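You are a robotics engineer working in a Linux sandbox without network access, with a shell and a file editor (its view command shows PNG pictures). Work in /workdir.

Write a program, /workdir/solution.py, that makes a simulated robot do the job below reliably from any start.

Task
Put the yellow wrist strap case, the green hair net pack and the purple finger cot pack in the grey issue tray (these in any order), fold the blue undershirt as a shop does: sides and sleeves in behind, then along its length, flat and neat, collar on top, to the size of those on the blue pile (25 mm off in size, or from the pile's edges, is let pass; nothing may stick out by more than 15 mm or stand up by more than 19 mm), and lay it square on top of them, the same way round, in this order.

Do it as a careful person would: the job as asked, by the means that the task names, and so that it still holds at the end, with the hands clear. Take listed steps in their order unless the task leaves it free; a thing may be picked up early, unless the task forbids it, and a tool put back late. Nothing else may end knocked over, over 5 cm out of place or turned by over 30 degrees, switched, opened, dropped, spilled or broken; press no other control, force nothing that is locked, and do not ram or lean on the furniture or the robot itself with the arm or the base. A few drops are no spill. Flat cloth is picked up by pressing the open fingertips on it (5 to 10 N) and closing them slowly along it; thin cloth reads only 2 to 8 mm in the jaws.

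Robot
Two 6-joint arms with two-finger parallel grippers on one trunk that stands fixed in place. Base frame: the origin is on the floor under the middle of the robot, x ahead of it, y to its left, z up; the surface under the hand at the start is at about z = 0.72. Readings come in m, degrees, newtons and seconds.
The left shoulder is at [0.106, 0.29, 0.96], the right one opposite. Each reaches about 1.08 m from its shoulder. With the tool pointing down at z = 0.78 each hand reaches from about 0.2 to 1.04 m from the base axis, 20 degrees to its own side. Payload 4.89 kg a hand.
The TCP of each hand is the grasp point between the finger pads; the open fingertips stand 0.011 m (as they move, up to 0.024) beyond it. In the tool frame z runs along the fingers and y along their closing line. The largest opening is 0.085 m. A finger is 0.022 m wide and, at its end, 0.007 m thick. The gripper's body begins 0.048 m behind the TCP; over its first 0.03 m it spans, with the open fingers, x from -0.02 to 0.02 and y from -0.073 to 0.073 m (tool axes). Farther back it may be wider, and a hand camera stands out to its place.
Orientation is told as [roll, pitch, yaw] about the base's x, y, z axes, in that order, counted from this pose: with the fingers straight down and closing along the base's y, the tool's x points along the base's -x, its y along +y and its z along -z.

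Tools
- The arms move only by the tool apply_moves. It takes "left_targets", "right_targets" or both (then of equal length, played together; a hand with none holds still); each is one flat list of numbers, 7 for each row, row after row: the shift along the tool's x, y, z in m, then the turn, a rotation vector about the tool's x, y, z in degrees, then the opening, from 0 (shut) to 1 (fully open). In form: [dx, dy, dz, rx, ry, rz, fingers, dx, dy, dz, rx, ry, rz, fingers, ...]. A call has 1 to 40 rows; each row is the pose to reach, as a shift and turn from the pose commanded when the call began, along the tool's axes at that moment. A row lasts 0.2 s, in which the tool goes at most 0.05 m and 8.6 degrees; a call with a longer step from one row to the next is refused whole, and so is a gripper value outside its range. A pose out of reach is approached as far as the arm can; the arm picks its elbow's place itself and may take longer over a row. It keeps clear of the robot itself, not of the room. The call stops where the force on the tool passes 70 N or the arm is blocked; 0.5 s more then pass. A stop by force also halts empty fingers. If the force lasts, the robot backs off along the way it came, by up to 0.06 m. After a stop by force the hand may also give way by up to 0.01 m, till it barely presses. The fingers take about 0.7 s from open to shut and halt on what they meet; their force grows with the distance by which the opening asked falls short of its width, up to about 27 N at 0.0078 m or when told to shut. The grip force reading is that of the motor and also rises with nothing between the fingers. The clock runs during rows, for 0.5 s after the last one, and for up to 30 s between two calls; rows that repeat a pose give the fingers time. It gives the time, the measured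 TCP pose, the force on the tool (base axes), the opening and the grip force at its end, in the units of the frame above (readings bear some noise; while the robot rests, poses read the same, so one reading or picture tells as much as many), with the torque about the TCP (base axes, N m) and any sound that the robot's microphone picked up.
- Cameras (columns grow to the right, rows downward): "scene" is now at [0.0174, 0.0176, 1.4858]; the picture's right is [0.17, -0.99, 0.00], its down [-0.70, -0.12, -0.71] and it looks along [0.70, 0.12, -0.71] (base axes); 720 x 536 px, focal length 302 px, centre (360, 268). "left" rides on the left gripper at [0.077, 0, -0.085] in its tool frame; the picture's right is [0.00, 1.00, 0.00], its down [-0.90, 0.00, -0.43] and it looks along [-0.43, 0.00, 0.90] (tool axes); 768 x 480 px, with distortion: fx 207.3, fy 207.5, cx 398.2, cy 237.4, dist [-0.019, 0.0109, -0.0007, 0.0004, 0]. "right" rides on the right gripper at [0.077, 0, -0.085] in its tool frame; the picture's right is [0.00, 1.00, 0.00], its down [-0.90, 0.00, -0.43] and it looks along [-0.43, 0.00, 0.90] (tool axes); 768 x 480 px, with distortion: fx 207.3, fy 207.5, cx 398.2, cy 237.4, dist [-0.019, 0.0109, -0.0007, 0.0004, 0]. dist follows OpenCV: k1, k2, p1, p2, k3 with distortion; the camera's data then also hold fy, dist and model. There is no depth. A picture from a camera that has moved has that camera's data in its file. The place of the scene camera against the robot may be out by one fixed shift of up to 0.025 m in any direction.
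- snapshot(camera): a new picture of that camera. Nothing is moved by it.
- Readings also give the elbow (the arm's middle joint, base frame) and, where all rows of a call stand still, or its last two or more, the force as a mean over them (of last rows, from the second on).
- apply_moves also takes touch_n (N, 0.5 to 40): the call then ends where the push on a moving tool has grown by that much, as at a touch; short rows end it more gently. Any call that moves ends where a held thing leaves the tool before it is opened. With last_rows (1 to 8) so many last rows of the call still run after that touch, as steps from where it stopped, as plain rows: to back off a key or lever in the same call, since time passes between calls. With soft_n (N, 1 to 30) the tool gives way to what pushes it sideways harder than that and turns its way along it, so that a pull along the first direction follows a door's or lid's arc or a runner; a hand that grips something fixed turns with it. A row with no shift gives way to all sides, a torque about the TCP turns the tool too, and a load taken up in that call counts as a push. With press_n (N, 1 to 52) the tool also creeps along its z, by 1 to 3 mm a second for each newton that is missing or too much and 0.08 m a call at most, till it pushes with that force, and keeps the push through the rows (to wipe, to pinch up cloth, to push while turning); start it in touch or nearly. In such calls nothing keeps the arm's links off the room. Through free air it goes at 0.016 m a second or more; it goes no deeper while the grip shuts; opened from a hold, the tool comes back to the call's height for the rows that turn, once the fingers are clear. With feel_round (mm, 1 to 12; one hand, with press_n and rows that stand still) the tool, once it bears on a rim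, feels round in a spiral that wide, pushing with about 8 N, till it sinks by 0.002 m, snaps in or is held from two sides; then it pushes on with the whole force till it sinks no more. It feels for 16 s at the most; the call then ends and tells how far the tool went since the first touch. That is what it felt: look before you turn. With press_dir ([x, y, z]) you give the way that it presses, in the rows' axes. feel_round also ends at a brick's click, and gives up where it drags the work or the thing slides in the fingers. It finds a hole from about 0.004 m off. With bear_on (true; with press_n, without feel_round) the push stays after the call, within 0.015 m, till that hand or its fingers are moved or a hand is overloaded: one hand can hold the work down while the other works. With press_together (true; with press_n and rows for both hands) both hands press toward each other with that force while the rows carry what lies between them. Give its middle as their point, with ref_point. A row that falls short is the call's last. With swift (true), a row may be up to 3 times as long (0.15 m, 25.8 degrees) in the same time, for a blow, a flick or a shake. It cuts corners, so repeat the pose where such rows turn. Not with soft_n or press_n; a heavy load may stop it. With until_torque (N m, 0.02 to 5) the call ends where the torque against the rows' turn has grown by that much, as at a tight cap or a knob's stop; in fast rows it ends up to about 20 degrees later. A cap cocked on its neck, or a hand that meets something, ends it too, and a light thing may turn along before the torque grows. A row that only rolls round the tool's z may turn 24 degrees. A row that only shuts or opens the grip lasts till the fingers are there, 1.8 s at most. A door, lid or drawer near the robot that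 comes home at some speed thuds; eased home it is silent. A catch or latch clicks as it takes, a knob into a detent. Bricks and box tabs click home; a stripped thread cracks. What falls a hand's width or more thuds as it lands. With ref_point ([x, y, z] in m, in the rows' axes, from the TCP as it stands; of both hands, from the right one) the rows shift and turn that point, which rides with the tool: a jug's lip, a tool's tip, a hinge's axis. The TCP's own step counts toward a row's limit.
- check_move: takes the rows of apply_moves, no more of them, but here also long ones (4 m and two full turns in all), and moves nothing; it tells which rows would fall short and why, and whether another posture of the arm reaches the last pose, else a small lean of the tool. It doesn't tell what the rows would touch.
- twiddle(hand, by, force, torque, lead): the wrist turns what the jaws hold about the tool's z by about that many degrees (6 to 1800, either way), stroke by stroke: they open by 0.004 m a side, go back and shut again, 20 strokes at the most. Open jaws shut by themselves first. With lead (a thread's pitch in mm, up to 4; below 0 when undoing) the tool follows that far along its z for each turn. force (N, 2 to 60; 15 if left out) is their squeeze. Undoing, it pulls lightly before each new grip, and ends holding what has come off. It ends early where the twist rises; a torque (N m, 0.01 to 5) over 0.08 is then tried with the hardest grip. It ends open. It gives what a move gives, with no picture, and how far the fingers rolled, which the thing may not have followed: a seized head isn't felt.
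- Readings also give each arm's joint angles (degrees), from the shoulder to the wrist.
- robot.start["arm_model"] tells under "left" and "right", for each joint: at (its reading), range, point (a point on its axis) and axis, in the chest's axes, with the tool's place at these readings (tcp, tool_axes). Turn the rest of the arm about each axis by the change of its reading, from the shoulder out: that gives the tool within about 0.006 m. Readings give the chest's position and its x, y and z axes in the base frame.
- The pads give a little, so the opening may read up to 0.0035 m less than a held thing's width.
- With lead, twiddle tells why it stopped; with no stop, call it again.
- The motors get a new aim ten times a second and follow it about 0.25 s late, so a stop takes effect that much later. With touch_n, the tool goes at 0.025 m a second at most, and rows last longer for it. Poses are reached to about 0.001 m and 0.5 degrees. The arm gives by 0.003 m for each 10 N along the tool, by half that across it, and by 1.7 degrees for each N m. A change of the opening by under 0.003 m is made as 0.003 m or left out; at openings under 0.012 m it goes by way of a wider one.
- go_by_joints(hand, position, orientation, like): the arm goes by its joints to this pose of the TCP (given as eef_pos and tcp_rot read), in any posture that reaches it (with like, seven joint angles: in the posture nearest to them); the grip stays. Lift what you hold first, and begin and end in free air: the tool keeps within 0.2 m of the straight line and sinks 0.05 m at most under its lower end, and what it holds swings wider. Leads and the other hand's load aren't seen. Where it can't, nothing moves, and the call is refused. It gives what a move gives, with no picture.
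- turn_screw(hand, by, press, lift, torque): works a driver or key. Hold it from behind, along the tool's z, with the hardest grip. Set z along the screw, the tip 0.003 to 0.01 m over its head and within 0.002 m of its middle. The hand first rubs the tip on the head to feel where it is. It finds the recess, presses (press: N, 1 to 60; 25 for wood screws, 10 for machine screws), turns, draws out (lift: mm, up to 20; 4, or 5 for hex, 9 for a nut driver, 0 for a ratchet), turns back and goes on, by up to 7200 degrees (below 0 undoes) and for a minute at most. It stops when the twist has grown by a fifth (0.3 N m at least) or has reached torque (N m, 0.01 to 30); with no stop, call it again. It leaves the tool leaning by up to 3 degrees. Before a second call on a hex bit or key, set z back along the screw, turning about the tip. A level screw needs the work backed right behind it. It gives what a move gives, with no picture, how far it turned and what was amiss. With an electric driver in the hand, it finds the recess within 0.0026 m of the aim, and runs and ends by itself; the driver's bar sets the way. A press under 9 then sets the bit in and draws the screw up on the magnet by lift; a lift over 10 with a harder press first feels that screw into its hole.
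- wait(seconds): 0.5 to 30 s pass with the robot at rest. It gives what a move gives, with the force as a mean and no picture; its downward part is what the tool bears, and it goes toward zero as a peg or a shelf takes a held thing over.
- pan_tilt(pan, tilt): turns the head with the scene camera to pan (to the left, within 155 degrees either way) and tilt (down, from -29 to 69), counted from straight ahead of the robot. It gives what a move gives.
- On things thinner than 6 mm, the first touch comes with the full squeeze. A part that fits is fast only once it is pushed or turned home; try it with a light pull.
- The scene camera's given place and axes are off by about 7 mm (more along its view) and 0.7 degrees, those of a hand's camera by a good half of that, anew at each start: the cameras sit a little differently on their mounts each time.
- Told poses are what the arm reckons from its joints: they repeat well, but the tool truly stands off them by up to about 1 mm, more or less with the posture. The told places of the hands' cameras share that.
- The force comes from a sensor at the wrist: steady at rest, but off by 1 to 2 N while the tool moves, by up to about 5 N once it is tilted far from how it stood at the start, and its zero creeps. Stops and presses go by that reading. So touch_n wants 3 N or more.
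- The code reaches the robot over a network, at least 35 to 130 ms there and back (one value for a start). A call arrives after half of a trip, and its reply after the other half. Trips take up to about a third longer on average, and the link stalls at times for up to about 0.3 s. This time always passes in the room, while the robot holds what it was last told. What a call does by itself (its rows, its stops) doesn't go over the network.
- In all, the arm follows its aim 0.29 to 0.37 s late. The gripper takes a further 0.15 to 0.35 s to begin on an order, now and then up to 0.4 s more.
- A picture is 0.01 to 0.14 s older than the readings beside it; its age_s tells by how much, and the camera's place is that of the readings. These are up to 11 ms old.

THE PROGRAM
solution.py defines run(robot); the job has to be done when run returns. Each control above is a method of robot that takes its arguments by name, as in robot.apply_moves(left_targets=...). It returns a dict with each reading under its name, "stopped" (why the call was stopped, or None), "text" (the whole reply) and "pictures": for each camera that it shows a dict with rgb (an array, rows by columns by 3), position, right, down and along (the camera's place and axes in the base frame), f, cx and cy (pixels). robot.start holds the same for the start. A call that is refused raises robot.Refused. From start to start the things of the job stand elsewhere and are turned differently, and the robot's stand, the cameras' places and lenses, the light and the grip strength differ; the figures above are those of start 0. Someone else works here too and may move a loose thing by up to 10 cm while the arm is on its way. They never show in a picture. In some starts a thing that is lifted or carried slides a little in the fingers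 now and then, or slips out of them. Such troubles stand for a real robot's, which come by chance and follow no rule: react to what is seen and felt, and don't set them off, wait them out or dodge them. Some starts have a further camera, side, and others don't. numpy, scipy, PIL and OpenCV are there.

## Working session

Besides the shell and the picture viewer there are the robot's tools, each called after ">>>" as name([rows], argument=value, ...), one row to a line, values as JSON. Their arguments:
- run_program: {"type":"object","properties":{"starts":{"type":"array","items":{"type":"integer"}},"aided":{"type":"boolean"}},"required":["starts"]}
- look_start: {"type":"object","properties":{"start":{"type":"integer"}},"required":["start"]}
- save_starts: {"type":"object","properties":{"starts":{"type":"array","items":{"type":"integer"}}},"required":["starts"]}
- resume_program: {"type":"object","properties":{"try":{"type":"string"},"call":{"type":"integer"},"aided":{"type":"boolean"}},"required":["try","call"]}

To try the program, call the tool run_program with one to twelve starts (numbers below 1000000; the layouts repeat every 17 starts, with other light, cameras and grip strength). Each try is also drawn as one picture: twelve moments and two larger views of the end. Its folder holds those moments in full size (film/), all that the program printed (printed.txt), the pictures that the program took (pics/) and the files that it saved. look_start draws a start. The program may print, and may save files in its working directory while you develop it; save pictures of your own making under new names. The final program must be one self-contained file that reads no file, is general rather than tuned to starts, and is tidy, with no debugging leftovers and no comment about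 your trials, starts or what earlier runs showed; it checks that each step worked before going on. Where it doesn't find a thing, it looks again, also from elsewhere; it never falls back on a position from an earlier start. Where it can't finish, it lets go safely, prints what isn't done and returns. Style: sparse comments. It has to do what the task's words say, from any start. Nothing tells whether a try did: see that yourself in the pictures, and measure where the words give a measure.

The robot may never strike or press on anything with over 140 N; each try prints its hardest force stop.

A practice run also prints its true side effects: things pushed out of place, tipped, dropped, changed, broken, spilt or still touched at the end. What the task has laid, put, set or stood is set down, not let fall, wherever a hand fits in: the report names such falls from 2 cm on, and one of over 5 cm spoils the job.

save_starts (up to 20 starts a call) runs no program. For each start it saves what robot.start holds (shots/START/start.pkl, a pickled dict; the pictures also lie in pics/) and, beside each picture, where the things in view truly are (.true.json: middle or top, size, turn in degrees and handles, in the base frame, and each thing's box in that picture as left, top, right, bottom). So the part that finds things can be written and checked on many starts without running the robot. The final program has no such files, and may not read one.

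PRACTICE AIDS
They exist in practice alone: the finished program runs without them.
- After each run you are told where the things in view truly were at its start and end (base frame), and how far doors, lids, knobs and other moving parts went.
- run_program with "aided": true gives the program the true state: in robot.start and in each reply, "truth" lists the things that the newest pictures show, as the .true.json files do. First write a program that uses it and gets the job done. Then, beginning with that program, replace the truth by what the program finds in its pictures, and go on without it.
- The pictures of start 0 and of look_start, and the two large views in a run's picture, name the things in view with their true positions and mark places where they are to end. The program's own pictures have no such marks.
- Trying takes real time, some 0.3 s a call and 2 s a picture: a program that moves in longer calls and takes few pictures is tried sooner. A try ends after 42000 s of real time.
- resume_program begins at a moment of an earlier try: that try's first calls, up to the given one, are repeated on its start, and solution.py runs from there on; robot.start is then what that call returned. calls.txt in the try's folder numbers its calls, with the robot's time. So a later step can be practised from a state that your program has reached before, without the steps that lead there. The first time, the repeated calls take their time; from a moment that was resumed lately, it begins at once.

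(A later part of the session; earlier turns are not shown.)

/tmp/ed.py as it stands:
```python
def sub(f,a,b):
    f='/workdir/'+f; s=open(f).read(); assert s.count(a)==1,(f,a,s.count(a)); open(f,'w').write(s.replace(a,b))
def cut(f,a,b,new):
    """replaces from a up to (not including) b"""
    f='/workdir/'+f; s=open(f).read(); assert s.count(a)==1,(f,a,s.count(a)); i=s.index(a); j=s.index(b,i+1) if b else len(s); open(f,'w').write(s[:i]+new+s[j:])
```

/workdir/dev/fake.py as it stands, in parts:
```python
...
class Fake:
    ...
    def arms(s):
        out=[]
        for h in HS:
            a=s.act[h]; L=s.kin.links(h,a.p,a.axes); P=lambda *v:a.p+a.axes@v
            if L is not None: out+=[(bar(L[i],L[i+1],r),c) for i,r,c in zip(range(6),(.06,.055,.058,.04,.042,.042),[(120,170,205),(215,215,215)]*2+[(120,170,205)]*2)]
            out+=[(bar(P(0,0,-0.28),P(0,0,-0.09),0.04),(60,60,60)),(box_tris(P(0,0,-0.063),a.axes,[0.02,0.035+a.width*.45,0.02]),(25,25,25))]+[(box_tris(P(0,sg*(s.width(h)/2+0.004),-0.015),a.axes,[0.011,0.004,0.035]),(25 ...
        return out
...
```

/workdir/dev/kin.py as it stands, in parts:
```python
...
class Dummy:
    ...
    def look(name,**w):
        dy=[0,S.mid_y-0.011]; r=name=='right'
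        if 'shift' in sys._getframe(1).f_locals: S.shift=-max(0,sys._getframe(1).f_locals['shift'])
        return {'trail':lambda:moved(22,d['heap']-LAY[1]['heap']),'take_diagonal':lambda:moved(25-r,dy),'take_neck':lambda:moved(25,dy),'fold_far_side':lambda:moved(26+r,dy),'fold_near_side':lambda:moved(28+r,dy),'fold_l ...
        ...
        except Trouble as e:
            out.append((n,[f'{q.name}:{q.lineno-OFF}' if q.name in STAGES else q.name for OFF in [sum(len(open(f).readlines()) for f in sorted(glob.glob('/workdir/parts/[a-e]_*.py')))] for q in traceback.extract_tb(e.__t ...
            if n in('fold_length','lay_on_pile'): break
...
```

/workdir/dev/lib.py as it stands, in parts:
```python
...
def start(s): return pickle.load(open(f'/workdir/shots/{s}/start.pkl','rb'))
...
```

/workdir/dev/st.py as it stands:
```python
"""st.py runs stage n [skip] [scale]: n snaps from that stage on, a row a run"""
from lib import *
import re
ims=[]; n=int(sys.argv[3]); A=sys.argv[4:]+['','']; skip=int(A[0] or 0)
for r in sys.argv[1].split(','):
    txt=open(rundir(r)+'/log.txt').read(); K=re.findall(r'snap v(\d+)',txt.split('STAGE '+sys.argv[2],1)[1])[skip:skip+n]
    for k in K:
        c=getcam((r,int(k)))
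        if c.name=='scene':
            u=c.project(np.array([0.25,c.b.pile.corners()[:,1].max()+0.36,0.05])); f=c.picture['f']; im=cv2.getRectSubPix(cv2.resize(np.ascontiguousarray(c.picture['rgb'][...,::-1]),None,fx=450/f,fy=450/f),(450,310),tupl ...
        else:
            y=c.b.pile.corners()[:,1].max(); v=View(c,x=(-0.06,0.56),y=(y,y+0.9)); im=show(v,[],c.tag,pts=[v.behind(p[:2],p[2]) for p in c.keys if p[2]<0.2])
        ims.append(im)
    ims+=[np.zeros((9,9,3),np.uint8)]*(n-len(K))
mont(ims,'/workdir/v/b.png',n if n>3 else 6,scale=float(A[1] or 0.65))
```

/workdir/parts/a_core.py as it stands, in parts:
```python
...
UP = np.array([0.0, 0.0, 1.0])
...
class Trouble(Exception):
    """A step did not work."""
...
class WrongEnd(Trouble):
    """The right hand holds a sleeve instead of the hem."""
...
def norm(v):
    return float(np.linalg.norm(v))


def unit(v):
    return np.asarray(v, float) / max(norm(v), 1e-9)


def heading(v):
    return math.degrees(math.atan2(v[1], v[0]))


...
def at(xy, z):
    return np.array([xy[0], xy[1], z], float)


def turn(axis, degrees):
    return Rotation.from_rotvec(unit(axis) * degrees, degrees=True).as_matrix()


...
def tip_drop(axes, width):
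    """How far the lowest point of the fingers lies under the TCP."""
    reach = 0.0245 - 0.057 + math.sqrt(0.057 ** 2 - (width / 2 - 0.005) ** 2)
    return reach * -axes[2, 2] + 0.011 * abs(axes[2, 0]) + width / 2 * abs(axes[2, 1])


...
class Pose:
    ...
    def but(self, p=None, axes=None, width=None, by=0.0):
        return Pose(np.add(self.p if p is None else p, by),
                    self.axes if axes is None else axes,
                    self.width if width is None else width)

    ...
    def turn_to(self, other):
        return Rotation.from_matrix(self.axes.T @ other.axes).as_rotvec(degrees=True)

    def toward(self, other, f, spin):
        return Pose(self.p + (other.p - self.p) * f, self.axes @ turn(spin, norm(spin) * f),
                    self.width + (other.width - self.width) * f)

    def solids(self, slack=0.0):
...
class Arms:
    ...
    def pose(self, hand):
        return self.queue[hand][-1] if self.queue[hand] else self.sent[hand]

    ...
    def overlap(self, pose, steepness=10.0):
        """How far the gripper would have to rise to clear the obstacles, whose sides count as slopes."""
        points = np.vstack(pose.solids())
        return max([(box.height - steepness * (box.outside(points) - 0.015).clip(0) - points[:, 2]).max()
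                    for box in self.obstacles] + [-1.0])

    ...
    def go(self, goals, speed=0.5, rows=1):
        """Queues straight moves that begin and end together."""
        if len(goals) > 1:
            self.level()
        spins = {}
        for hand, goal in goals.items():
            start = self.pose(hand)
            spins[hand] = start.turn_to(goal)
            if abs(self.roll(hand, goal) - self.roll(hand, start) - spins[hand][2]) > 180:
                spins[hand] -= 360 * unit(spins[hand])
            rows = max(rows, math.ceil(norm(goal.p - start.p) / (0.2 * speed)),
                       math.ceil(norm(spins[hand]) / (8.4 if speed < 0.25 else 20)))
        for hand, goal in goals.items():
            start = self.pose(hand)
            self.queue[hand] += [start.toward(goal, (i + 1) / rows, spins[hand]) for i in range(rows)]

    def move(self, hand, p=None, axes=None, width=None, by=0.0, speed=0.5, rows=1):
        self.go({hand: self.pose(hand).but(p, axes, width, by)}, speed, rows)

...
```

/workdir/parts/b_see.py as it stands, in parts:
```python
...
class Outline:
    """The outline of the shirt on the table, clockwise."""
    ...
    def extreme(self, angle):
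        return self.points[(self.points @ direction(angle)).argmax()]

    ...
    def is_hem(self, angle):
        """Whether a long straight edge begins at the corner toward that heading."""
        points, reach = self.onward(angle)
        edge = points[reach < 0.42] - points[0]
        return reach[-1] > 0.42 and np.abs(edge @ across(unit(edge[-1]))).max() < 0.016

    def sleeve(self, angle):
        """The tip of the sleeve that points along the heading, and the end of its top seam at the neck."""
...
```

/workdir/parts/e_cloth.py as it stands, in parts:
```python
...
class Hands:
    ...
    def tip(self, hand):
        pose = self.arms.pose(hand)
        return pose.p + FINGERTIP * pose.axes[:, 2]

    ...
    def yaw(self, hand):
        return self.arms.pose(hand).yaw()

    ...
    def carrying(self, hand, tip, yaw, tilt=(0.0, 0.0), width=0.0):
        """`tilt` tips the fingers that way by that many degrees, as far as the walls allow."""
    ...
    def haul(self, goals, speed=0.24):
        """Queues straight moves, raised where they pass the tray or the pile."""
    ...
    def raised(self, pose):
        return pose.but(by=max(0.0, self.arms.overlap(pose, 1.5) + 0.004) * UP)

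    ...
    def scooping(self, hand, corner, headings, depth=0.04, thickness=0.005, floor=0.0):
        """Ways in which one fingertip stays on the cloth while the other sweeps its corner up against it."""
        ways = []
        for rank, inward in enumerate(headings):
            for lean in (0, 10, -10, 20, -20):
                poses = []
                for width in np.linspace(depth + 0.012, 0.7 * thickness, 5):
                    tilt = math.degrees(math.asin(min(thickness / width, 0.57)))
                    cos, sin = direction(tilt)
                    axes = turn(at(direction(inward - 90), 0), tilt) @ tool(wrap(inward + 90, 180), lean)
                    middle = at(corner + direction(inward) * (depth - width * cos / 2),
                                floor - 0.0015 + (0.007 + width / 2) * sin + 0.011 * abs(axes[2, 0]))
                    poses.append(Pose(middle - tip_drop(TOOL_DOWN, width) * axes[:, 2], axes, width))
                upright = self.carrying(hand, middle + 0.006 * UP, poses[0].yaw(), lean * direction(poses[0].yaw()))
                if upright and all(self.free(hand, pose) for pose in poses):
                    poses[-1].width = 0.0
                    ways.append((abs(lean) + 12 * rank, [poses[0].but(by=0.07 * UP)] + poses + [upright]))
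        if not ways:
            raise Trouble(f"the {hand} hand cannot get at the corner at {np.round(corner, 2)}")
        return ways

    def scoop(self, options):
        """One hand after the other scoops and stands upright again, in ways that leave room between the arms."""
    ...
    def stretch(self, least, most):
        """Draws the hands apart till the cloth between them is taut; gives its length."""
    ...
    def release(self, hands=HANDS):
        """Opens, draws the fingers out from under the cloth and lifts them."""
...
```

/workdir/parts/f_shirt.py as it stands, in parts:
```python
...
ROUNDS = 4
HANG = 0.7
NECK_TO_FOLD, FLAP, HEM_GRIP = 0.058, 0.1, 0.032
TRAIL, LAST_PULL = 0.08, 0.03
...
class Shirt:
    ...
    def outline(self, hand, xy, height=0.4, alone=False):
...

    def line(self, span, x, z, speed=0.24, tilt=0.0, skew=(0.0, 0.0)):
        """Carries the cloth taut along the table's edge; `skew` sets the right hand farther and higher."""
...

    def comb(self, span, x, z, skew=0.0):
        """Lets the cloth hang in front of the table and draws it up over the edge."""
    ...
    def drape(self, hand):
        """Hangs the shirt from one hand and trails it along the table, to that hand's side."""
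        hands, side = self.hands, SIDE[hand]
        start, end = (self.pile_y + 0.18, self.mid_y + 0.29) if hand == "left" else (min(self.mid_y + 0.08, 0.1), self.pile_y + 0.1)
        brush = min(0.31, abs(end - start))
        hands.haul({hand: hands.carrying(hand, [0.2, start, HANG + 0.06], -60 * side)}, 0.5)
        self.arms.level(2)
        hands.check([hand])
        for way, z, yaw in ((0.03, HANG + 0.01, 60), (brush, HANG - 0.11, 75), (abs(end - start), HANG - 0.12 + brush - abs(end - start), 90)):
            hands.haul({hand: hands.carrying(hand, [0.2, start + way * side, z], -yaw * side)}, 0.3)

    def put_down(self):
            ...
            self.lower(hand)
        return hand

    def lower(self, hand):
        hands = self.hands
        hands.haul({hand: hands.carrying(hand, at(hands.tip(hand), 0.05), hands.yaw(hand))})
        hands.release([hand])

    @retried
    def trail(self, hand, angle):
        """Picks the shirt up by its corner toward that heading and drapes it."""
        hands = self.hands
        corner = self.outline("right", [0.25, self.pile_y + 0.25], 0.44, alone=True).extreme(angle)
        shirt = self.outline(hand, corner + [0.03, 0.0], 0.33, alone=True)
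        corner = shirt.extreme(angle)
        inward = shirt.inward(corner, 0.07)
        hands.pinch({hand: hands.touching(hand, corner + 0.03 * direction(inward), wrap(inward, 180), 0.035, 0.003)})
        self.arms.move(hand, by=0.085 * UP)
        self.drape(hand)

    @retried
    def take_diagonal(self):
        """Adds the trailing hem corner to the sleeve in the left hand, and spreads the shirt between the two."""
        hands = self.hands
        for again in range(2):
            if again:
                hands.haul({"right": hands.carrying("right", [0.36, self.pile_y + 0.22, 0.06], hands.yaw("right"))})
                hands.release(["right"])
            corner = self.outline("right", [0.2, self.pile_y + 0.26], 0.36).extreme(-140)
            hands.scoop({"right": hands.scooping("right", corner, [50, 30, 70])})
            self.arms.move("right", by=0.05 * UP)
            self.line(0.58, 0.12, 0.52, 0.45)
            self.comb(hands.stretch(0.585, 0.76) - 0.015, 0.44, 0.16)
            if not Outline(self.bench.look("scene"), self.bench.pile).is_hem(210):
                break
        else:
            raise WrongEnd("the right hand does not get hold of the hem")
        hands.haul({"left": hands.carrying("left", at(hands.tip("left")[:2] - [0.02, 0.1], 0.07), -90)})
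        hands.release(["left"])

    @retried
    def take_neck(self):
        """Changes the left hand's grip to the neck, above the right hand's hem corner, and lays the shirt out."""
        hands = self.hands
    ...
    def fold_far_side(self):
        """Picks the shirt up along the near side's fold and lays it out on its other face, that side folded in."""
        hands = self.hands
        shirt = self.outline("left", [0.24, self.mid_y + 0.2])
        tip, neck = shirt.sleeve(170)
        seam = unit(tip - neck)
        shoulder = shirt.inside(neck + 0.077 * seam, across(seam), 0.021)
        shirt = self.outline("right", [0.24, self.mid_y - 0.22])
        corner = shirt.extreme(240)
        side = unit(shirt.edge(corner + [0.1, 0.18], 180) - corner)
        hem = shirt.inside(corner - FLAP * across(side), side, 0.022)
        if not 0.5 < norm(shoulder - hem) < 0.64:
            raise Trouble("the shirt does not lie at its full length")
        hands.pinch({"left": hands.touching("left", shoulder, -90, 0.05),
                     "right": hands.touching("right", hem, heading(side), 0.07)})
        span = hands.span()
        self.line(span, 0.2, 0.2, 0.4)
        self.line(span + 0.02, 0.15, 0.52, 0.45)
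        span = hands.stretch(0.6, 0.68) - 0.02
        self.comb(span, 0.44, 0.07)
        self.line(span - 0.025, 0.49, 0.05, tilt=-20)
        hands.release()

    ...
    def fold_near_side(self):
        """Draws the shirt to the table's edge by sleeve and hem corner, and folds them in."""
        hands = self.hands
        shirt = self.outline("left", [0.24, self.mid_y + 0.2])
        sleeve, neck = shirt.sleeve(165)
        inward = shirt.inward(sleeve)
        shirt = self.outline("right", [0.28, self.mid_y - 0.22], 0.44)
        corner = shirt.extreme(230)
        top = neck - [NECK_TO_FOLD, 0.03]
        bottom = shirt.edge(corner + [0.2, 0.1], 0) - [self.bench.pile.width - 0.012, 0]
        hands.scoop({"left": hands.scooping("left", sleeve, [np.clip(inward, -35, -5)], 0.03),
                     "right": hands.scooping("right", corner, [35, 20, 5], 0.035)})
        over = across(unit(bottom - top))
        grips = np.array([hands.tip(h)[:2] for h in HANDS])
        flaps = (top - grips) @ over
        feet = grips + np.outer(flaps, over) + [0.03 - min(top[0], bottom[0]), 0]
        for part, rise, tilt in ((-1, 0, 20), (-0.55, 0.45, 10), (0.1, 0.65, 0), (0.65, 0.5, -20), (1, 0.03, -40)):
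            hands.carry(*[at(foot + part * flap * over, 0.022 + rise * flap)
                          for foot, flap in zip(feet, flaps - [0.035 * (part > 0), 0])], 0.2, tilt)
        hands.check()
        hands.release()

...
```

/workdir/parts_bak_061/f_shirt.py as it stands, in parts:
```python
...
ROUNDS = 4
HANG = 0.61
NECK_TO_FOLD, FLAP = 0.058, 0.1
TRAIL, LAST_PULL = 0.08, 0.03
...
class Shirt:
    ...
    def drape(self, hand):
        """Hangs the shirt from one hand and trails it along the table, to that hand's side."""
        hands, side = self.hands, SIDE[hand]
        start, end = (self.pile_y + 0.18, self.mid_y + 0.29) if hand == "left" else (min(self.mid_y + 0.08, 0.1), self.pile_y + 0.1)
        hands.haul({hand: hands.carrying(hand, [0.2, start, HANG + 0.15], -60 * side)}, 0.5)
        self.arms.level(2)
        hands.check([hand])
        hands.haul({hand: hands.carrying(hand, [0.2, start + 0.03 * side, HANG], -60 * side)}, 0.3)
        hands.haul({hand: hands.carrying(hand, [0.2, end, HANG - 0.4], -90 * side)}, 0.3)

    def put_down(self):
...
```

View /workdir/v/b.png

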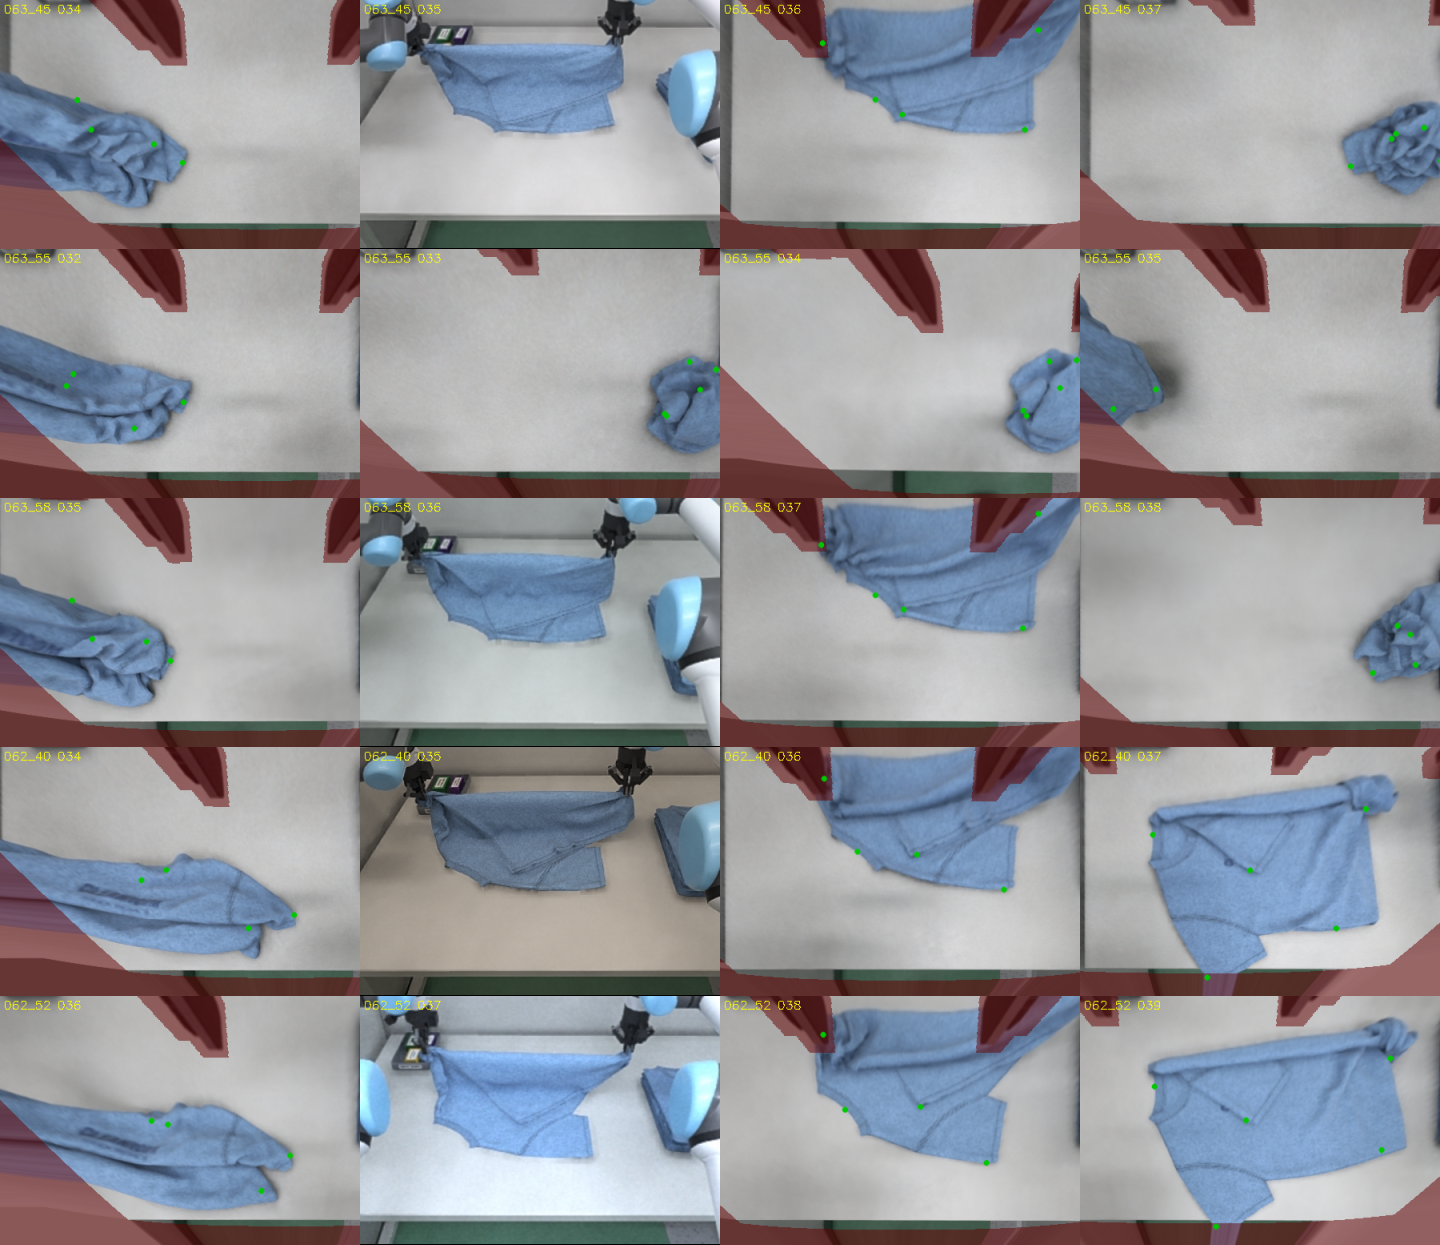

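```bash
cd /workdir/dev && for r in 063_40 063_52 063_51 063_53 063_46 063_59 062_42 062_43 062_44 062_49 062_50 062_56; do echo == $r; awk '/STAGE fold_near_side/{f=1} /STAGE fold_length/{if(f)exit} f' ../runs/${r%_*}_start${r#*_}/log.txt | sed -n '3p;6p' | cut -c1-200; done; echo; awk '/STAGE fold_far_side/{f=1} f' ../runs/063_start40/log.txt | cut -c1-220 | head -30; tail -12 ../runs/063_start54/log.txt | cut -c1-420; grep -B6 -A2 '^gaps' ../runs/063_start54/log.txt | cut -c1-420
```

```text
== 063_40
  snap v041 left [[0.427, -0.186, 0.007], [0.16, -0.198, 0.006], [0.031, 0.348, 0.007], [0.302, 0.356, 0.009], [0.393, 0.477, 0.002]] top 0.744 P0.372,-0.415,-87 P0.387,-0.410,-86 P0.381,-0.408,-89
#82 [2084s t=203.3] 17 |l [0.008,0.325,0.027] F[-10.4,-3.7,25.4] w0.0067 |r [0.172,-0.19,0.093] F[0.3,-0.4,-1.7] w0.0466 STOP  row 17 (left hand): the force on the tool passed its limit 
== 063_52
  snap v046 left [[0.43, -0.304, 0.008], [0.164, -0.318, 0.01], [0.03, 0.225, 0.007], [0.304, 0.235, 0.012], [0.391, 0.357, 0.002]] top 0.745 P0.354,-0.526,-91 P0.370,-0.526,-89 P0.366,-0.523,-92
#95 [2158s t=234.2] 17 |l [0.026,0.204,0.025] F[-1.4,0.8,1.3] w0.0023 |r [0.173,-0.311,0.093] F[0.3,-0.1,-0.1] w0.0467 
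== 063_51
  snap v052 left [[0.434, -0.224, 0.019], [0.177, -0.243, 0.014], [0.033, 0.303, 0.006], [0.304, 0.314, 0.005], [0.395, 0.433, 0.002]] top 0.756 P0.335,-0.495,-108 P0.348,-0.497,-107 P0.343,-0.487,-10
#102 [2105s t=238.8] 17 |l [0.035,0.28,0.024] F[-1.5,0.6,2.4] w0.0023 |r [0.185,-0.236,0.093] F[0.1,0.4,0.3] w0.0468 
== 063_53
  snap v043 left [[0.434, -0.152, 0.008], [0.164, -0.159, 0.006], [0.033, 0.388, 0.003], [0.306, 0.388, 0.01], [0.397, 0.512, 0.002]] top 0.76 P0.279,-0.404,-102 P0.295,-0.411,-101 P0.289,-0.402,-103
#90 [2243s t=226.4] 16 |l [0.032,0.367,0.025] F[0.3,0.0,0.3] w0.0022 |r [0.173,-0.152,0.092] F[-0.2,-0.3,0.2] w0.0474 
== 063_46
  snap v042 left [[0.438, -0.295, 0.007], [0.158, -0.306, 0.002], [0.028, 0.242, 0.007], [0.306, 0.246, 0.012], [0.39, 0.369, 0.002]] top 0.742 P0.293,-0.564,-71 P0.306,-0.568,-69 P0.299,-0.562,-72
#87 [2135s t=219.9] 17 |l [0.025,0.22,0.025] F[0.9,0.3,-0.6] w0.0024 |r [0.169,-0.298,0.093] F[0.3,-0.5,-0.1] w0.0476 
== 063_59
  snap v041 left [[0.431, -0.214, 0.008], [0.17, -0.214, 0.006], [0.028, 0.321, 0.007], [0.3, 0.328, 0.009], [0.391, 0.448, 0.002]] top 0.746 P0.360,-0.480,-108 P0.373,-0.481,-107 P0.369,-0.471,-109
#81 [2080s t=204.8] 17 |l [0.027,0.302,0.024] F[-0.3,-0.4,1.1] w0.0023 |r [0.175,-0.216,0.093] F[-0.2,-0.6,0.2] w0.0469 
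== 062_42
  snap v039 left [[0.438, -0.212, 0.007], [0.16, -0.221, 0.006], [0.026, 0.324, 0.003], [0.307, 0.326, 0.012], [0.389, 0.451, 0.002]] top 0.742 P0.362,-0.480,-108 P0.375,-0.481,-107 P0.371,-0.471,-109
#77 [1707s t=192.6] 16 |l [0.023,0.305,0.025] F[-0.2,0.7,-0.6] w0.0027 |r [0.171,-0.213,0.094] F[0.2,0.2,0.5] w0.0473 
== 062_43
  snap v039 left [[0.427, -0.213, 0.007], [0.151, -0.222, 0.004], [0.028, 0.326, 0.005], [0.299, 0.329, 0.006], [0.391, 0.454, 0.002]] top 0.741 P0.318,-0.472,-106 P0.332,-0.475,-105 P0.327,-0.465,-10
#80 [2095s t=200.2] 17 |l [0.027,0.303,0.025] F[-0.9,0.7,1.3] w0.0023 |r [0.162,-0.213,0.093] F[0.3,0.3,0.0] w0.0471 
== 062_44
  snap v037 left [[0.441, -0.327, 0.014], [0.165, -0.332, 0.013], [0.028, 0.215, 0.008], [0.292, 0.213, 0.008], [0.392, 0.337, 0.002]] top 0.743 P0.298,-0.560,-83 P0.313,-0.553,-82 P0.306,-0.547,-84
#74 [1457s t=174.1] 16 |l [0.022,0.194,0.024] F[-1.5,1.1,-0.1] w0.0028 |r [0.165,-0.325,0.093] F[0.4,0.1,0.1] w0.0477 
== 062_49
  snap v040 left [[0.432, -0.118, 0.003], [0.17, -0.123, 0.007], [0.03, 0.422, 0.004], [0.297, 0.421, 0.009], [0.394, 0.543, 0.002]] top 0.753 P0.283,-0.378,-76 P0.297,-0.377,-75 P0.290,-0.371,-78
#82 [1593s t=201.4] 16 |l [0.025,0.392,0.027] F[-0.1,-0.4,1.5] w0.0024 |r [0.17,-0.118,0.094] F[-0.1,-0.5,-0.7] w0.0473 
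== 062_50
  snap v037 left [[0.424, -0.092, 0.006], [0.18, -0.091, 0.01], [0.033, 0.434, 0.007], [0.297, 0.453, 0.008], [0.393, 0.566, 0.002]] top 0.754 P0.355,-0.355,-105 P0.369,-0.360,-104 P0.364,-0.350,-107
#75 [1985s t=183.9] 17 |l [0.032,0.405,0.027] F[-0.4,-0.2,1.0] w0.0023 |r [0.198,-0.096,0.093] F[0.7,0.7,0.0] w0.0472 
== 062_56
  snap v042 left [[0.422, -0.161, 0.007], [0.163, -0.162, 0.011], [0.026, 0.375, 0.006], [0.296, 0.382, 0.006], [0.39, 0.499, 0.002]] top 0.74 P0.296,-0.398,-96 P0.313,-0.405,-95 P0.307,-0.402,-98
#83 [1715s t=196.2] 17 |l [0.022,0.347,0.026] F[0.4,-1.8,-1.7] w0.0023 |r [0.165,-0.164,0.093] F[0.0,0.1,-0.2] w0.0471 

STAGE fold_far_side t 175.2 None
#71 [1867s t=177.1] 6 |l [0.185,0.339,0.33] F[-0.2,0.5,0.5] w0.0851 |r [0.461,-0.234,0.163] F[0.0,0.1,-0.5] w0.0348 
  snap v039 left [[0.127, -0.241, 0.002], [0.449, -0.256, 0.005], [0.257, 0.2, 0.008], [-0.016, 0.295, -0.008], [0.338, 0.435, 0.002]] top 0.757 P0.372,-0.415,-87 P0.387,-0.410,-86 P0.381,-0.408,-89
#72 [1869s t=179.6] 4 |l [0.185,0.338,0.33] F[-0.4,0.5,0.4] w0.0851 |r [0.185,-0.081,0.331] F[-0.2,-0.2,-0.4] w0.0847 
  snap v040 right [[0.127, -0.241, 0.002], [0.449, -0.256, 0.005], [0.257, 0.2, 0.008], [-0.016, 0.295, -0.008], [0.338, 0.435, 0.002]] top 0.757
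#73 [1877s t=182.2] 9 |l [0.202,0.391,0.023] F[-1.7,-0.3,7.6] w0.0507 |r [0.23,-0.208,0.019] F[-1.0,0.2,4.2] w0.0703 
#74 [1887s t=183.1] 1 |l [0.202,0.391,0.023] F[-1.1,0.1,7.3] w0.0507 |r [0.23,-0.208,0.019] F[-1.5,-0.4,7.2] w0.0703 
#75 [1911s t=184.8] 3 |l [0.202,0.391,0.026] F[-1.0,0.3,7.7] w0.0041 |r [0.23,-0.208,0.027] F[-0.6,-0.4,5.9] w0.0115 
#76 [1941s t=186.8] 7 |l [0.15,0.326,0.543] F[0.1,-0.3,-1.0] w0.0041 |r [0.15,-0.293,0.545] F[-0.3,1.4,-1.2] w0.0044 
#77 [1957s t=188.3] 1 touch_n=3 |l [0.15,0.337,0.544] F[0.1,-2.5,-0.1] w0.0041 |r [0.149,-0.302,0.545] F[-0.3,2.7,-1.2] w0.0044 STOP  row 1 (left hand): the force on the tool changed by as much
#78 [2028s t=193.1] 20 |l [0.436,0.437,0.093] F[-0.2,-0.3,0.4] w0.0041 |r [0.44,-0.181,0.094] F[-0.3,0.4,-0.4] w0.0044 
#79 [2055s t=194.9] 6 |l [0.491,0.434,0.158] F[-0.1,0.6,-0.3] w0.0348 |r [0.482,-0.16,0.158] F[0.4,-0.0,-1.0] w0.0352 
STAGE fold_near_side t 194.9 None
#80 [2058s t=197.1] 6 |l [0.186,0.339,0.33] F[0.0,0.5,0.4] w0.0851 |r [0.482,-0.16,0.159] F[0.1,-0.2,-0.9] w0.0352 
  snap v041 left [[0.427, -0.186, 0.007], [0.16, -0.198, 0.006], [0.031, 0.348, 0.007], [0.302, 0.356, 0.009], [0.393, 0.477, 0.002]] top 0.744 P0.372,-0.415,-87 P0.387,-0.410,-86 P0.381,-0.408,-89
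#81 [2061s t=199.2] 6 |l [0.186,0.339,0.33] F[-0.1,0.3,0.5] w0.0851 |r [0.211,-0.082,0.37] F[0.2,-0.3,-0.7] w0.0851 
  snap v042 right [[0.427, -0.186, 0.007], [0.16, -0.198, 0.006], [0.031, 0.348, 0.007], [0.302, 0.356, 0.009], [0.393, 0.477, 0.002]] top 0.744
#82 [2084s t=203.3] 17 |l [0.008,0.325,0.027] F[-10.4,-3.7,25.4] w0.0067 |r [0.172,-0.19,0.093] F[0.3,-0.4,-1.7] w0.0466 STOP  row 17 (left hand): the force on the tool passed its limit 
FAIL run:1760 run:1805 do:1706 attempt:1672 _spyfal:1793 fold_and_lay:1656 g:1789 attempt:1044 fold_near_side:1422 scoop:1206 check_grip:1225 check:1216 _spyplay:1766 play:300 call:1746 RuntimeError: stopped in row 17 (l
  snap v015 left [[0.099, -0.104, 0.002], [0.177, -0.132, 0.002], [0.205, -0.221, 0.001], [0.149, -0.028, 0.001], [0.342, -0.169, 0.002]] top 0.832
#13 [61s t=30.7] 6 |l [0.131,0.36,0.107] F[1.6,0.5,0.7] w0.0851 |r [0.21,-0.139,0.37] F[0.1,0.3,0.6] w0.0851 
  snap v016 left [[0.099, -0.104, 0.002], [0.177, -0.132, 0.002], [0.205, -0.221, 0.001], [0.149, -0.028, 0.001], [0.342, -0.169, 0.002]] top 0.832
#14 [64s t=32.1] 2 |l [0.089,0.411,0.108] F[1.3,0.7,1.1] w0.0851 |r [0.21,-0.139,0.37] F[0.4,0.3,0.5] w0.0851 
  snap v017 left [[0.099, -0.104, 0.002], [0.177, -0.132, 0.002], [0.205, -0.221, 0.001], [0.149, -0.028, 0.001], [0.342, -0.169, 0.002]] top 0.832
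#15 [67s t=33.6] 3 |l [0.09,0.447,0.059] F[2.0,0.7,1.7] w0.0683 
#16 [68s t=35.5] 1 touch_n=6 |l [0.09,0.447,0.031] F[1.6,0.1,1.6] w0.0683 
#17 [69s t=37.0] 2 |l [0.09,0.447,0.031] F[1.4,-0.3,1.9] w0.0431 
TROUBLE Trouble a move is out of reach or brings the arms too close together stow:843 carry:931 _spyplay:1766 play:288
gaps [0.06, 0.06, 0.06, 0.06, 0.06, 0.06, 0.06, 0.06, 0.05, 0.05, 0.04, 0.03, 0.02, 0.01, 0.01, -0.0, -0.01, -0.02, -0.02, -0.03, -0.03, -0.03, -0.03, -0.03, -0.02, -0.02, -0.01, -0.0, 0.01, 0.02, 0.03, 0.05] ('left', array([0.381, 0.346, 0.076]), array([-0.18, -0.38, -0.91]), True, -52) ('right', array([ 0.21, -0.14,  0.37]), array([ 0.17, -0.  , -0.98]), True, 13)
#18 [71s t=38.0] 1 touch_n=4 |l [0.09,0.447,0.031] F[1.5,0.3,1.8] w0.0431 
#19 [73s t=41.7] 8 |l [0.089,0.332,0.33] F[0.4,0.7,-0.1] w0.0851 |r [0.086,-0.564,0.33] F[-0.0,0.1,0.3] w0.0851 
#14 [64s t=32.1] 2 |l [0.089,0.411,0.108] F[1.3,0.7,1.1] w0.0851 |r [0.21,-0.139,0.37] F[0.4,0.3,0.5] w0.0851 
  snap v017 left [[0.099, -0.104, 0.002], [0.177, -0.132, 0.002], [0.205, -0.221, 0.001], [0.149, -0.028, 0.001], [0.342, -0.169, 0.002]] top 0.832
#15 [67s t=33.6] 3 |l [0.09,0.447,0.059] F[2.0,0.7,1.7] w0.0683 
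#16 [68s t=35.5] 1 touch_n=6 |l [0.09,0.447,0.031] F[1.6,0.1,1.6] w0.0683 
#17 [69s t=37.0] 2 |l [0.09,0.447,0.031] F[1.4,-0.3,1.9] w0.0431 
TROUBLE Trouble a move is out of reach or brings the arms too close together stow:843 carry:931 _spyplay:1766 play:288
gaps [0.06, 0.06, 0.06, 0.06, 0.06, 0.06, 0.06, 0.06, 0.05, 0.05, 0.04, 0.03, 0.02, 0.01, 0.01, -0.0, -0.01, -0.02, -0.02, -0.03, -0.03, -0.03, -0.03, -0.03, -0.02, -0.02, -0.01, -0.0, 0.01, 0.02, 0.03, 0.05] ('left', array([0.381, 0.346, 0.076]), array([-0.18, -0.38, -0.91]), True, -52) ('right', array([ 0.21, -0.14,  0.37]), array([ 0.17, -0.  , -0.98]), True, 13)
#18 [71s t=38.0] 1 touch_n=4 |l [0.09,0.447,0.031] F[1.5,0.3,1.8] w0.0431 
#19 [73s t=41.7] 8 |l [0.089,0.332,0.33] F[0.4,0.7,-0.1] w0.0851 |r [0.086,-0.564,0.33] F[-0.0,0.1,0.3] w0.0851 
```

```bash
cd /workdir/dev && python st.py 063_40,063_52,063_51,063_53,063_46,063_59 fold_near_side 2 0 0.55
```

```text
(no output)
```

View /workdir/v/b.png

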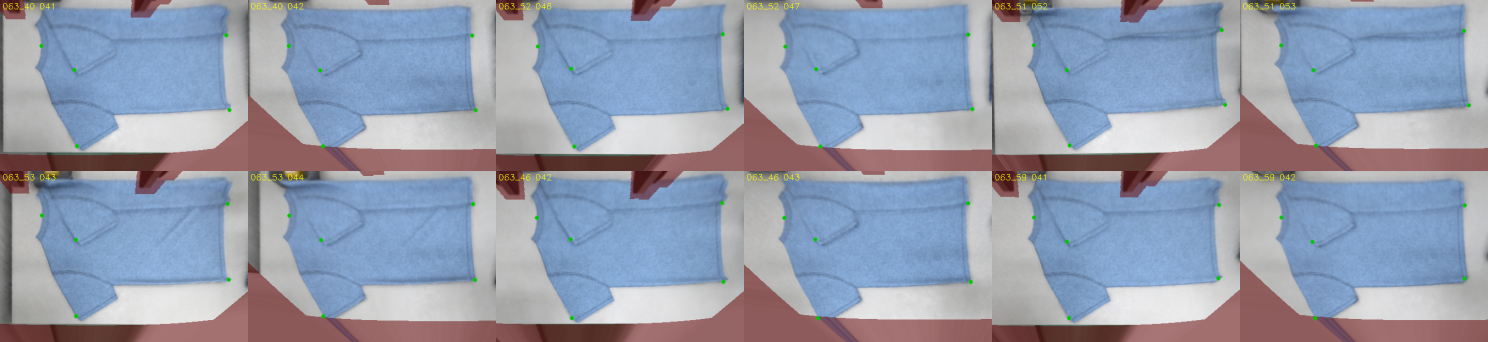

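```bash
cd /workdir && cp -r parts parts_bak_063 && cat dev/ed.py && cat > /tmp/e1.py <<'EOF'
import sys; sys.path.insert(0,'/workdir/dev')
from ed import *
P='/workdir/parts/'
sub('a_core.py','''    def toward(self, other, f, spin):
        return Pose(self.p + (other.p - self.p) * f, self.axes @ turn(spin, norm(spin) * f),
                    self.width + (other.width - self.width) * f)
''','''    def spin_to(self, other):
        """The tipping of the fingers (about x and y) and then the roll about them that lead to the other pose."""
        z = self.axes.T @ other.axes[:, 2]
        tipping = unit(np.cross(UP, z)) * heading([z[2], norm(z[:2])])
        return tipping + UP * heading(other.axes[:, 0] @ self.axes @ turn(tipping, norm(tipping)))

    def toward(self, other, f, spin):
        return Pose(self.p + (other.p - self.p) * f,
                    self.axes @ turn(at(spin, 0), norm(spin[:2]) * f) @ turn(UP, spin[2] * f),
                    self.width + (other.width - self.width) * f)
''')
sub('a_core.py','''            spins[hand] = start.turn_to(goal)
''','''            spins[hand] = start.spin_to(goal)
''')
sub('a_core.py','''                spins[hand] -= 360 * unit(spins[hand])
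''','''                spins[hand][2] -= math.copysign(360, spins[hand][2])
''')
sub('e_cloth.py','''        return pose.but(by=max(0.0, self.arms.overlap(pose, 1.5) + 0.004) * UP)''',
'''        sunk = tip_drop(pose.axes, pose.width) - pose.p[2]
        return pose.but(by=max(0.0, sunk, self.arms.overlap(pose, 1.5) + 0.004) * UP)''')
sub('f_shirt.py','HANG = 0.7\n','HANG = 0.61\n')
sub('f_shirt.py','''        brush = min(0.31, abs(end - start))
        hands.haul({hand: hands.carrying(hand, [0.2, start, HANG + 0.06], -60 * side)}, 0.5)
''','''        hands.haul({hand: hands.carrying(hand, [0.2, start, HANG + 0.15], -60 * side)}, 0.5)
''')
sub('f_shirt.py','''        for way, z, yaw in ((0.03, HANG + 0.01, 60), (brush, HANG - 0.11, 75), (abs(end - start), HANG - 0.12 + brush - abs(end - start), 90)):
            hands.haul({hand: hands.carrying(hand, [0.2, start + way * side, z], -yaw * side)}, 0.3)
''','''        hands.haul({hand: hands.carrying(hand, [0.2, start + 0.03 * side, HANG], -60 * side)}, 0.3)
        hands.haul({hand: hands.carrying(hand, [0.2, end, HANG - 0.4], -90 * side)}, 0.3)
''')
cut('f_shirt.py','''    @retried
    def take_diagonal(self):''','''    @retried
    def take_neck(self):''','''    @retried
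    def take_corner(self, angle):
        """Adds the corner toward that heading to what the left hand holds, and spreads the shirt between the two."""
        hands = self.hands
        corner = self.outline("right", [0.2, self.pile_y + 0.26], 0.36).extreme(angle)
        hands.scoop({"right": hands.scooping("right", corner, 97 + angle / 3 + np.array([0, -20, 20]))})
        self.arms.move("right", by=0.05 * UP)
        self.line(0.52, 0.12, 0.52, 0.45)
        span = hands.stretch(0.55, 0.76)
        self.comb(span - 0.015, 0.44, 0.16)
        return span

    def take_diagonal(self):
        """The right hand goes by way of the other sleeve to the hem corner opposite the left hand's sleeve."""
        hands = self.hands
        self.take_corner(-75)
        for _ in range(4):
            at_hem = Outline(self.bench.look("scene"), self.bench.pile).is_hem(210)
            hands.haul({"right": hands.carrying("right", [0.36, self.pile_y + 0.22, 0.06], hands.yaw("right"))})
            hands.release(["right"])
            if self.take_corner(-140) > 0.64 and at_hem:
                break
        else:
            raise WrongEnd("the right hand does not get hold of the hem")
        hands.haul({"left": hands.carrying("left", at(hands.tip("left")[:2] - [0.02, 0.1], 0.07), -90)})
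        hands.release(["left"])

''')
sub('f_shirt.py','''        self.comb(span, 0.44, 0.07)
        self.line(span - 0.025, 0.49, 0.05, tilt=-20)''','''        self.comb(span, 0.45, 0.07)
        self.line(span - 0.025, 0.502, 0.05, tilt=-20)''')
sub('f_shirt.py','''        hands.scoop({"left": hands.scooping("left", sleeve,''','''        if not (0.17 < top[0] - sleeve[0] < 0.3 and 0.04 < bottom[0] - corner[0] < 0.18):
            raise Trouble("the shirt does not lie spread out")
        hands.scoop({"left": hands.scooping("left", sleeve,''')
sub('e_cloth.py','''        ways = []
        for rank, inward in enumerate(headings):''','''        ways, corner = [], np.maximum(corner, [0.026, -1])
        for rank, inward in enumerate(headings):''')
EOF
python /tmp/e1.py && sed -n 30,110p parts/f_shirt.py | head -5; cat dev/kin.py; grep -h "STAGE lay_on_pile" runs/06[23]*/log.txt
```

```text
def sub(f,a,b):
    f='/workdir/'+f; s=open(f).read(); assert s.count(a)==1,(f,a,s.count(a)); open(f,'w').write(s.replace(a,b))
def cut(f,a,b,new):
    """replaces from a up to (not including) b"""
    f='/workdir/'+f; s=open(f).read(); assert s.count(a)==1,(f,a,s.count(a)); i=s.index(a); j=s.index(b,i+1) if b else len(s); open(f,'w').write(s[:i]+new+s[j:])
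"""kin.py [layouts] [first stage]: the shirt's moves on a kinematic dummy with recorded outlines"""
from lib import *
import os,copy,traceback
LAY=pickle.load(open('layouts.pkl','rb')); TD=TOOL_DOWN
class Dummy:
    def __init__(s,st): s.start=s.l=dict(st,stopped=None)
    def apply_moves(s,**kw):
        l=dict(s.l)
        for h in HANDS:
            if h+'_targets' in kw:
                q=np.array(kw[h+'_targets'][-7:]); n=len(kw[h+'_targets'])//7; A=Rotation.from_euler('xyz',l[h+'_tcp_rot'],degrees=True).as_matrix()@TD
                if 'touch_n' in kw: q[:3]*=0.6
                l[h+'_eef_pos']=l[h+'_eef_pos']+A@q[:3]; l[h+'_tcp_rot']=Rotation.from_matrix(A@Rotation.from_rotvec(q[3:6],degrees=True).as_matrix()@TD).as_euler('xyz',degrees=True)
                l[h+'_gripper_width']=round(max(q[6]*0.085,0.009),4); l[h+'_wrist_force']=np.array([0,0,8.])
        l['time_s']=round(l['time_s']+0.5+0.2*n,1); s.l=l; return l
REC={}
def rec(k):
    if k not in REC: c=getcam(('038_18',k)); REC[k]=View(c),c.b.pile
    return REC[k]
def moved(k,d,cut=None):
    v,p=rec(k); v=copy.copy(v)
    if cut is not None: v.cool=np.where(v.grid[...,1]<cut,0,v.cool)
    v.cool=np.where(v.covered_by(p,0.02),0,v.cool); d=np.float32(d); v.grid=v.grid+d; v.corner=v.corner+d; v.eye=v.eye+at(d,0); return v
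exec(open('m0.py').read().split('def chain')[0])
if __name__=='__main__':
  for s in eval(sys.argv[1]) if sys.argv[1:] else range(17):
    d=LAY[s]; b=restore(Bench.__new__(Bench),Dummy(start(s)),d); a=b.arms; b.tray=Packs(b).parking(); a.travel({h:b.resting(h) for h in HANDS}); a.play(); S=Shirt(b); out=[]; open('log.txt','w')
    def look(name,**w):
        dy=[0,S.mid_y-0.011]; r=name=='right'
        if 'shift' in sys._getframe(1).f_locals: S.shift=-max(0,sys._getframe(1).f_locals['shift'])
        return {'trail':lambda:moved(22,d['heap']-LAY[1]['heap']),'take_diagonal':lambda:moved(25-r,dy),'take_neck':lambda:moved(25,dy),'fold_far_side':lambda:moved(26+r,dy),'fold_near_side':lambda:moved(28+r,dy),'fold_length':lambda:moved(30+r,[0,dy[1]+getattr(S,'shift',0)]),'lay_on_pile':lambda:moved(30,[0,dy[1]+getattr(S,'shift',0)],0.015)}[n]()
    b.look=look; b.measure_pile=lambda:None; arg=None; t0=time.time()
    for n in STAGES[STAGES.index((sys.argv+['trail']*2)[2] if len(sys.argv)>2 else 'trail'):-1]:
        try: arg=getattr(S,n)(*(['left',120] if n=='trail' else [] if arg is None else [arg])); a.play()
        except Trouble as e:
            out.append((n,[f'{q.name}:{q.lineno-OFF}' if q.name in STAGES else q.name for OFF in [sum(len(open(f).readlines()) for f in sorted(glob.glob('/workdir/parts/[a-e]_*.py')))] for q in traceback.extract_tb(e.__traceback__)[1:4]],str(e)[:45],open('log.txt').read().split('] ',1)[-1].replace('array','').replace(' ','').strip())); open('log.txt','w')
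            if n in('fold_length','lay_on_pile'): break
            b.robot.l=dict(start(s),stopped=None); a.reading=b.robot.l; a.queue={h:[] for h in HANDS}; a.set_frame(a.origin,a.frame)
    print(s,'mid %.2f'%S.mid_y,'t',a.reading['time_s'],'cpu %.0f'%(time.time()-t0),*out)
STAGE lay_on_pile t 231.1 [[0.0238, 0.1964], [0.2983, 0.1939]]
STAGE lay_on_pile t 237.4 [[0.0216, 0.1643], [0.3028, 0.1535]]
STAGE lay_on_pile t 211.8 [[0.0063, 0.1817], [0.288, 0.1673]]
STAGE lay_on_pile t 242.4 [[0.0334, 0.2523], [0.3106, 0.2416]]
STAGE lay_on_pile t 222.4 [[0.0294, 0.2565], [0.3118, 0.2381]]
STAGE lay_on_pile t 235.7 [[0.0461, 0.2037], [0.3283, 0.1887]]
STAGE lay_on_pile t 257.9 [[0.0098, 0.1194], [0.2929, 0.1252]]
STAGE lay_on_pile t 278.7 [[0.0236, 0.1312], [0.3047, 0.1428]]
STAGE lay_on_pile t 269.6 [[0.0038, 0.1055], [0.2887, 0.1108]]
STAGE lay_on_pile t 263.1 [[0.0511, 0.1972], [0.334, 0.1967]]
STAGE lay_on_pile t 242.7 [[0.0459, 0.1823], [0.3264, 0.185]]Traceback (most recent call last):
  File "/tmp/e1.py", line 4, in <module>
    sub('a_core.py','''    def toward(self, other, f, spin):
    ~~~^^^^^^^^^^^^^^^^^^^^^^^^^^^^^^^^^^^^^^^^^^^^^^^^^^^^^
            return Pose(self.p + (other.p - self.p) * f, self.axes @ turn(spin, norm(spin) * f),
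            ^^^^^^^^^^^^^^^^^^^^^^^^^^^^^^^^^^^^^^^^^^^^^^^^^^^^^^^^^^^^^^^^^^^^^^^^^^^^^^^^^^^^
    ...<10 lines>...
                        self.width + (other.width - self.width) * f)
                        ^^^^^^^^^^^^^^^^^^^^^^^^^^^^^^^^^^^^^^^^^^^^
    ''')
    ^^^^
  File "/workdir/dev/ed.py", line 2, in sub
    f='/workdir/'+f; s=open(f).read(); assert s.count(a)==1,(f,a,s.count(a)); open(f,'w').write(s.replace(a,b))
                       ~~~~^^^
FileNotFoundError: [Errno 2] No such file or directory: '/workdir/a_core.py'
```

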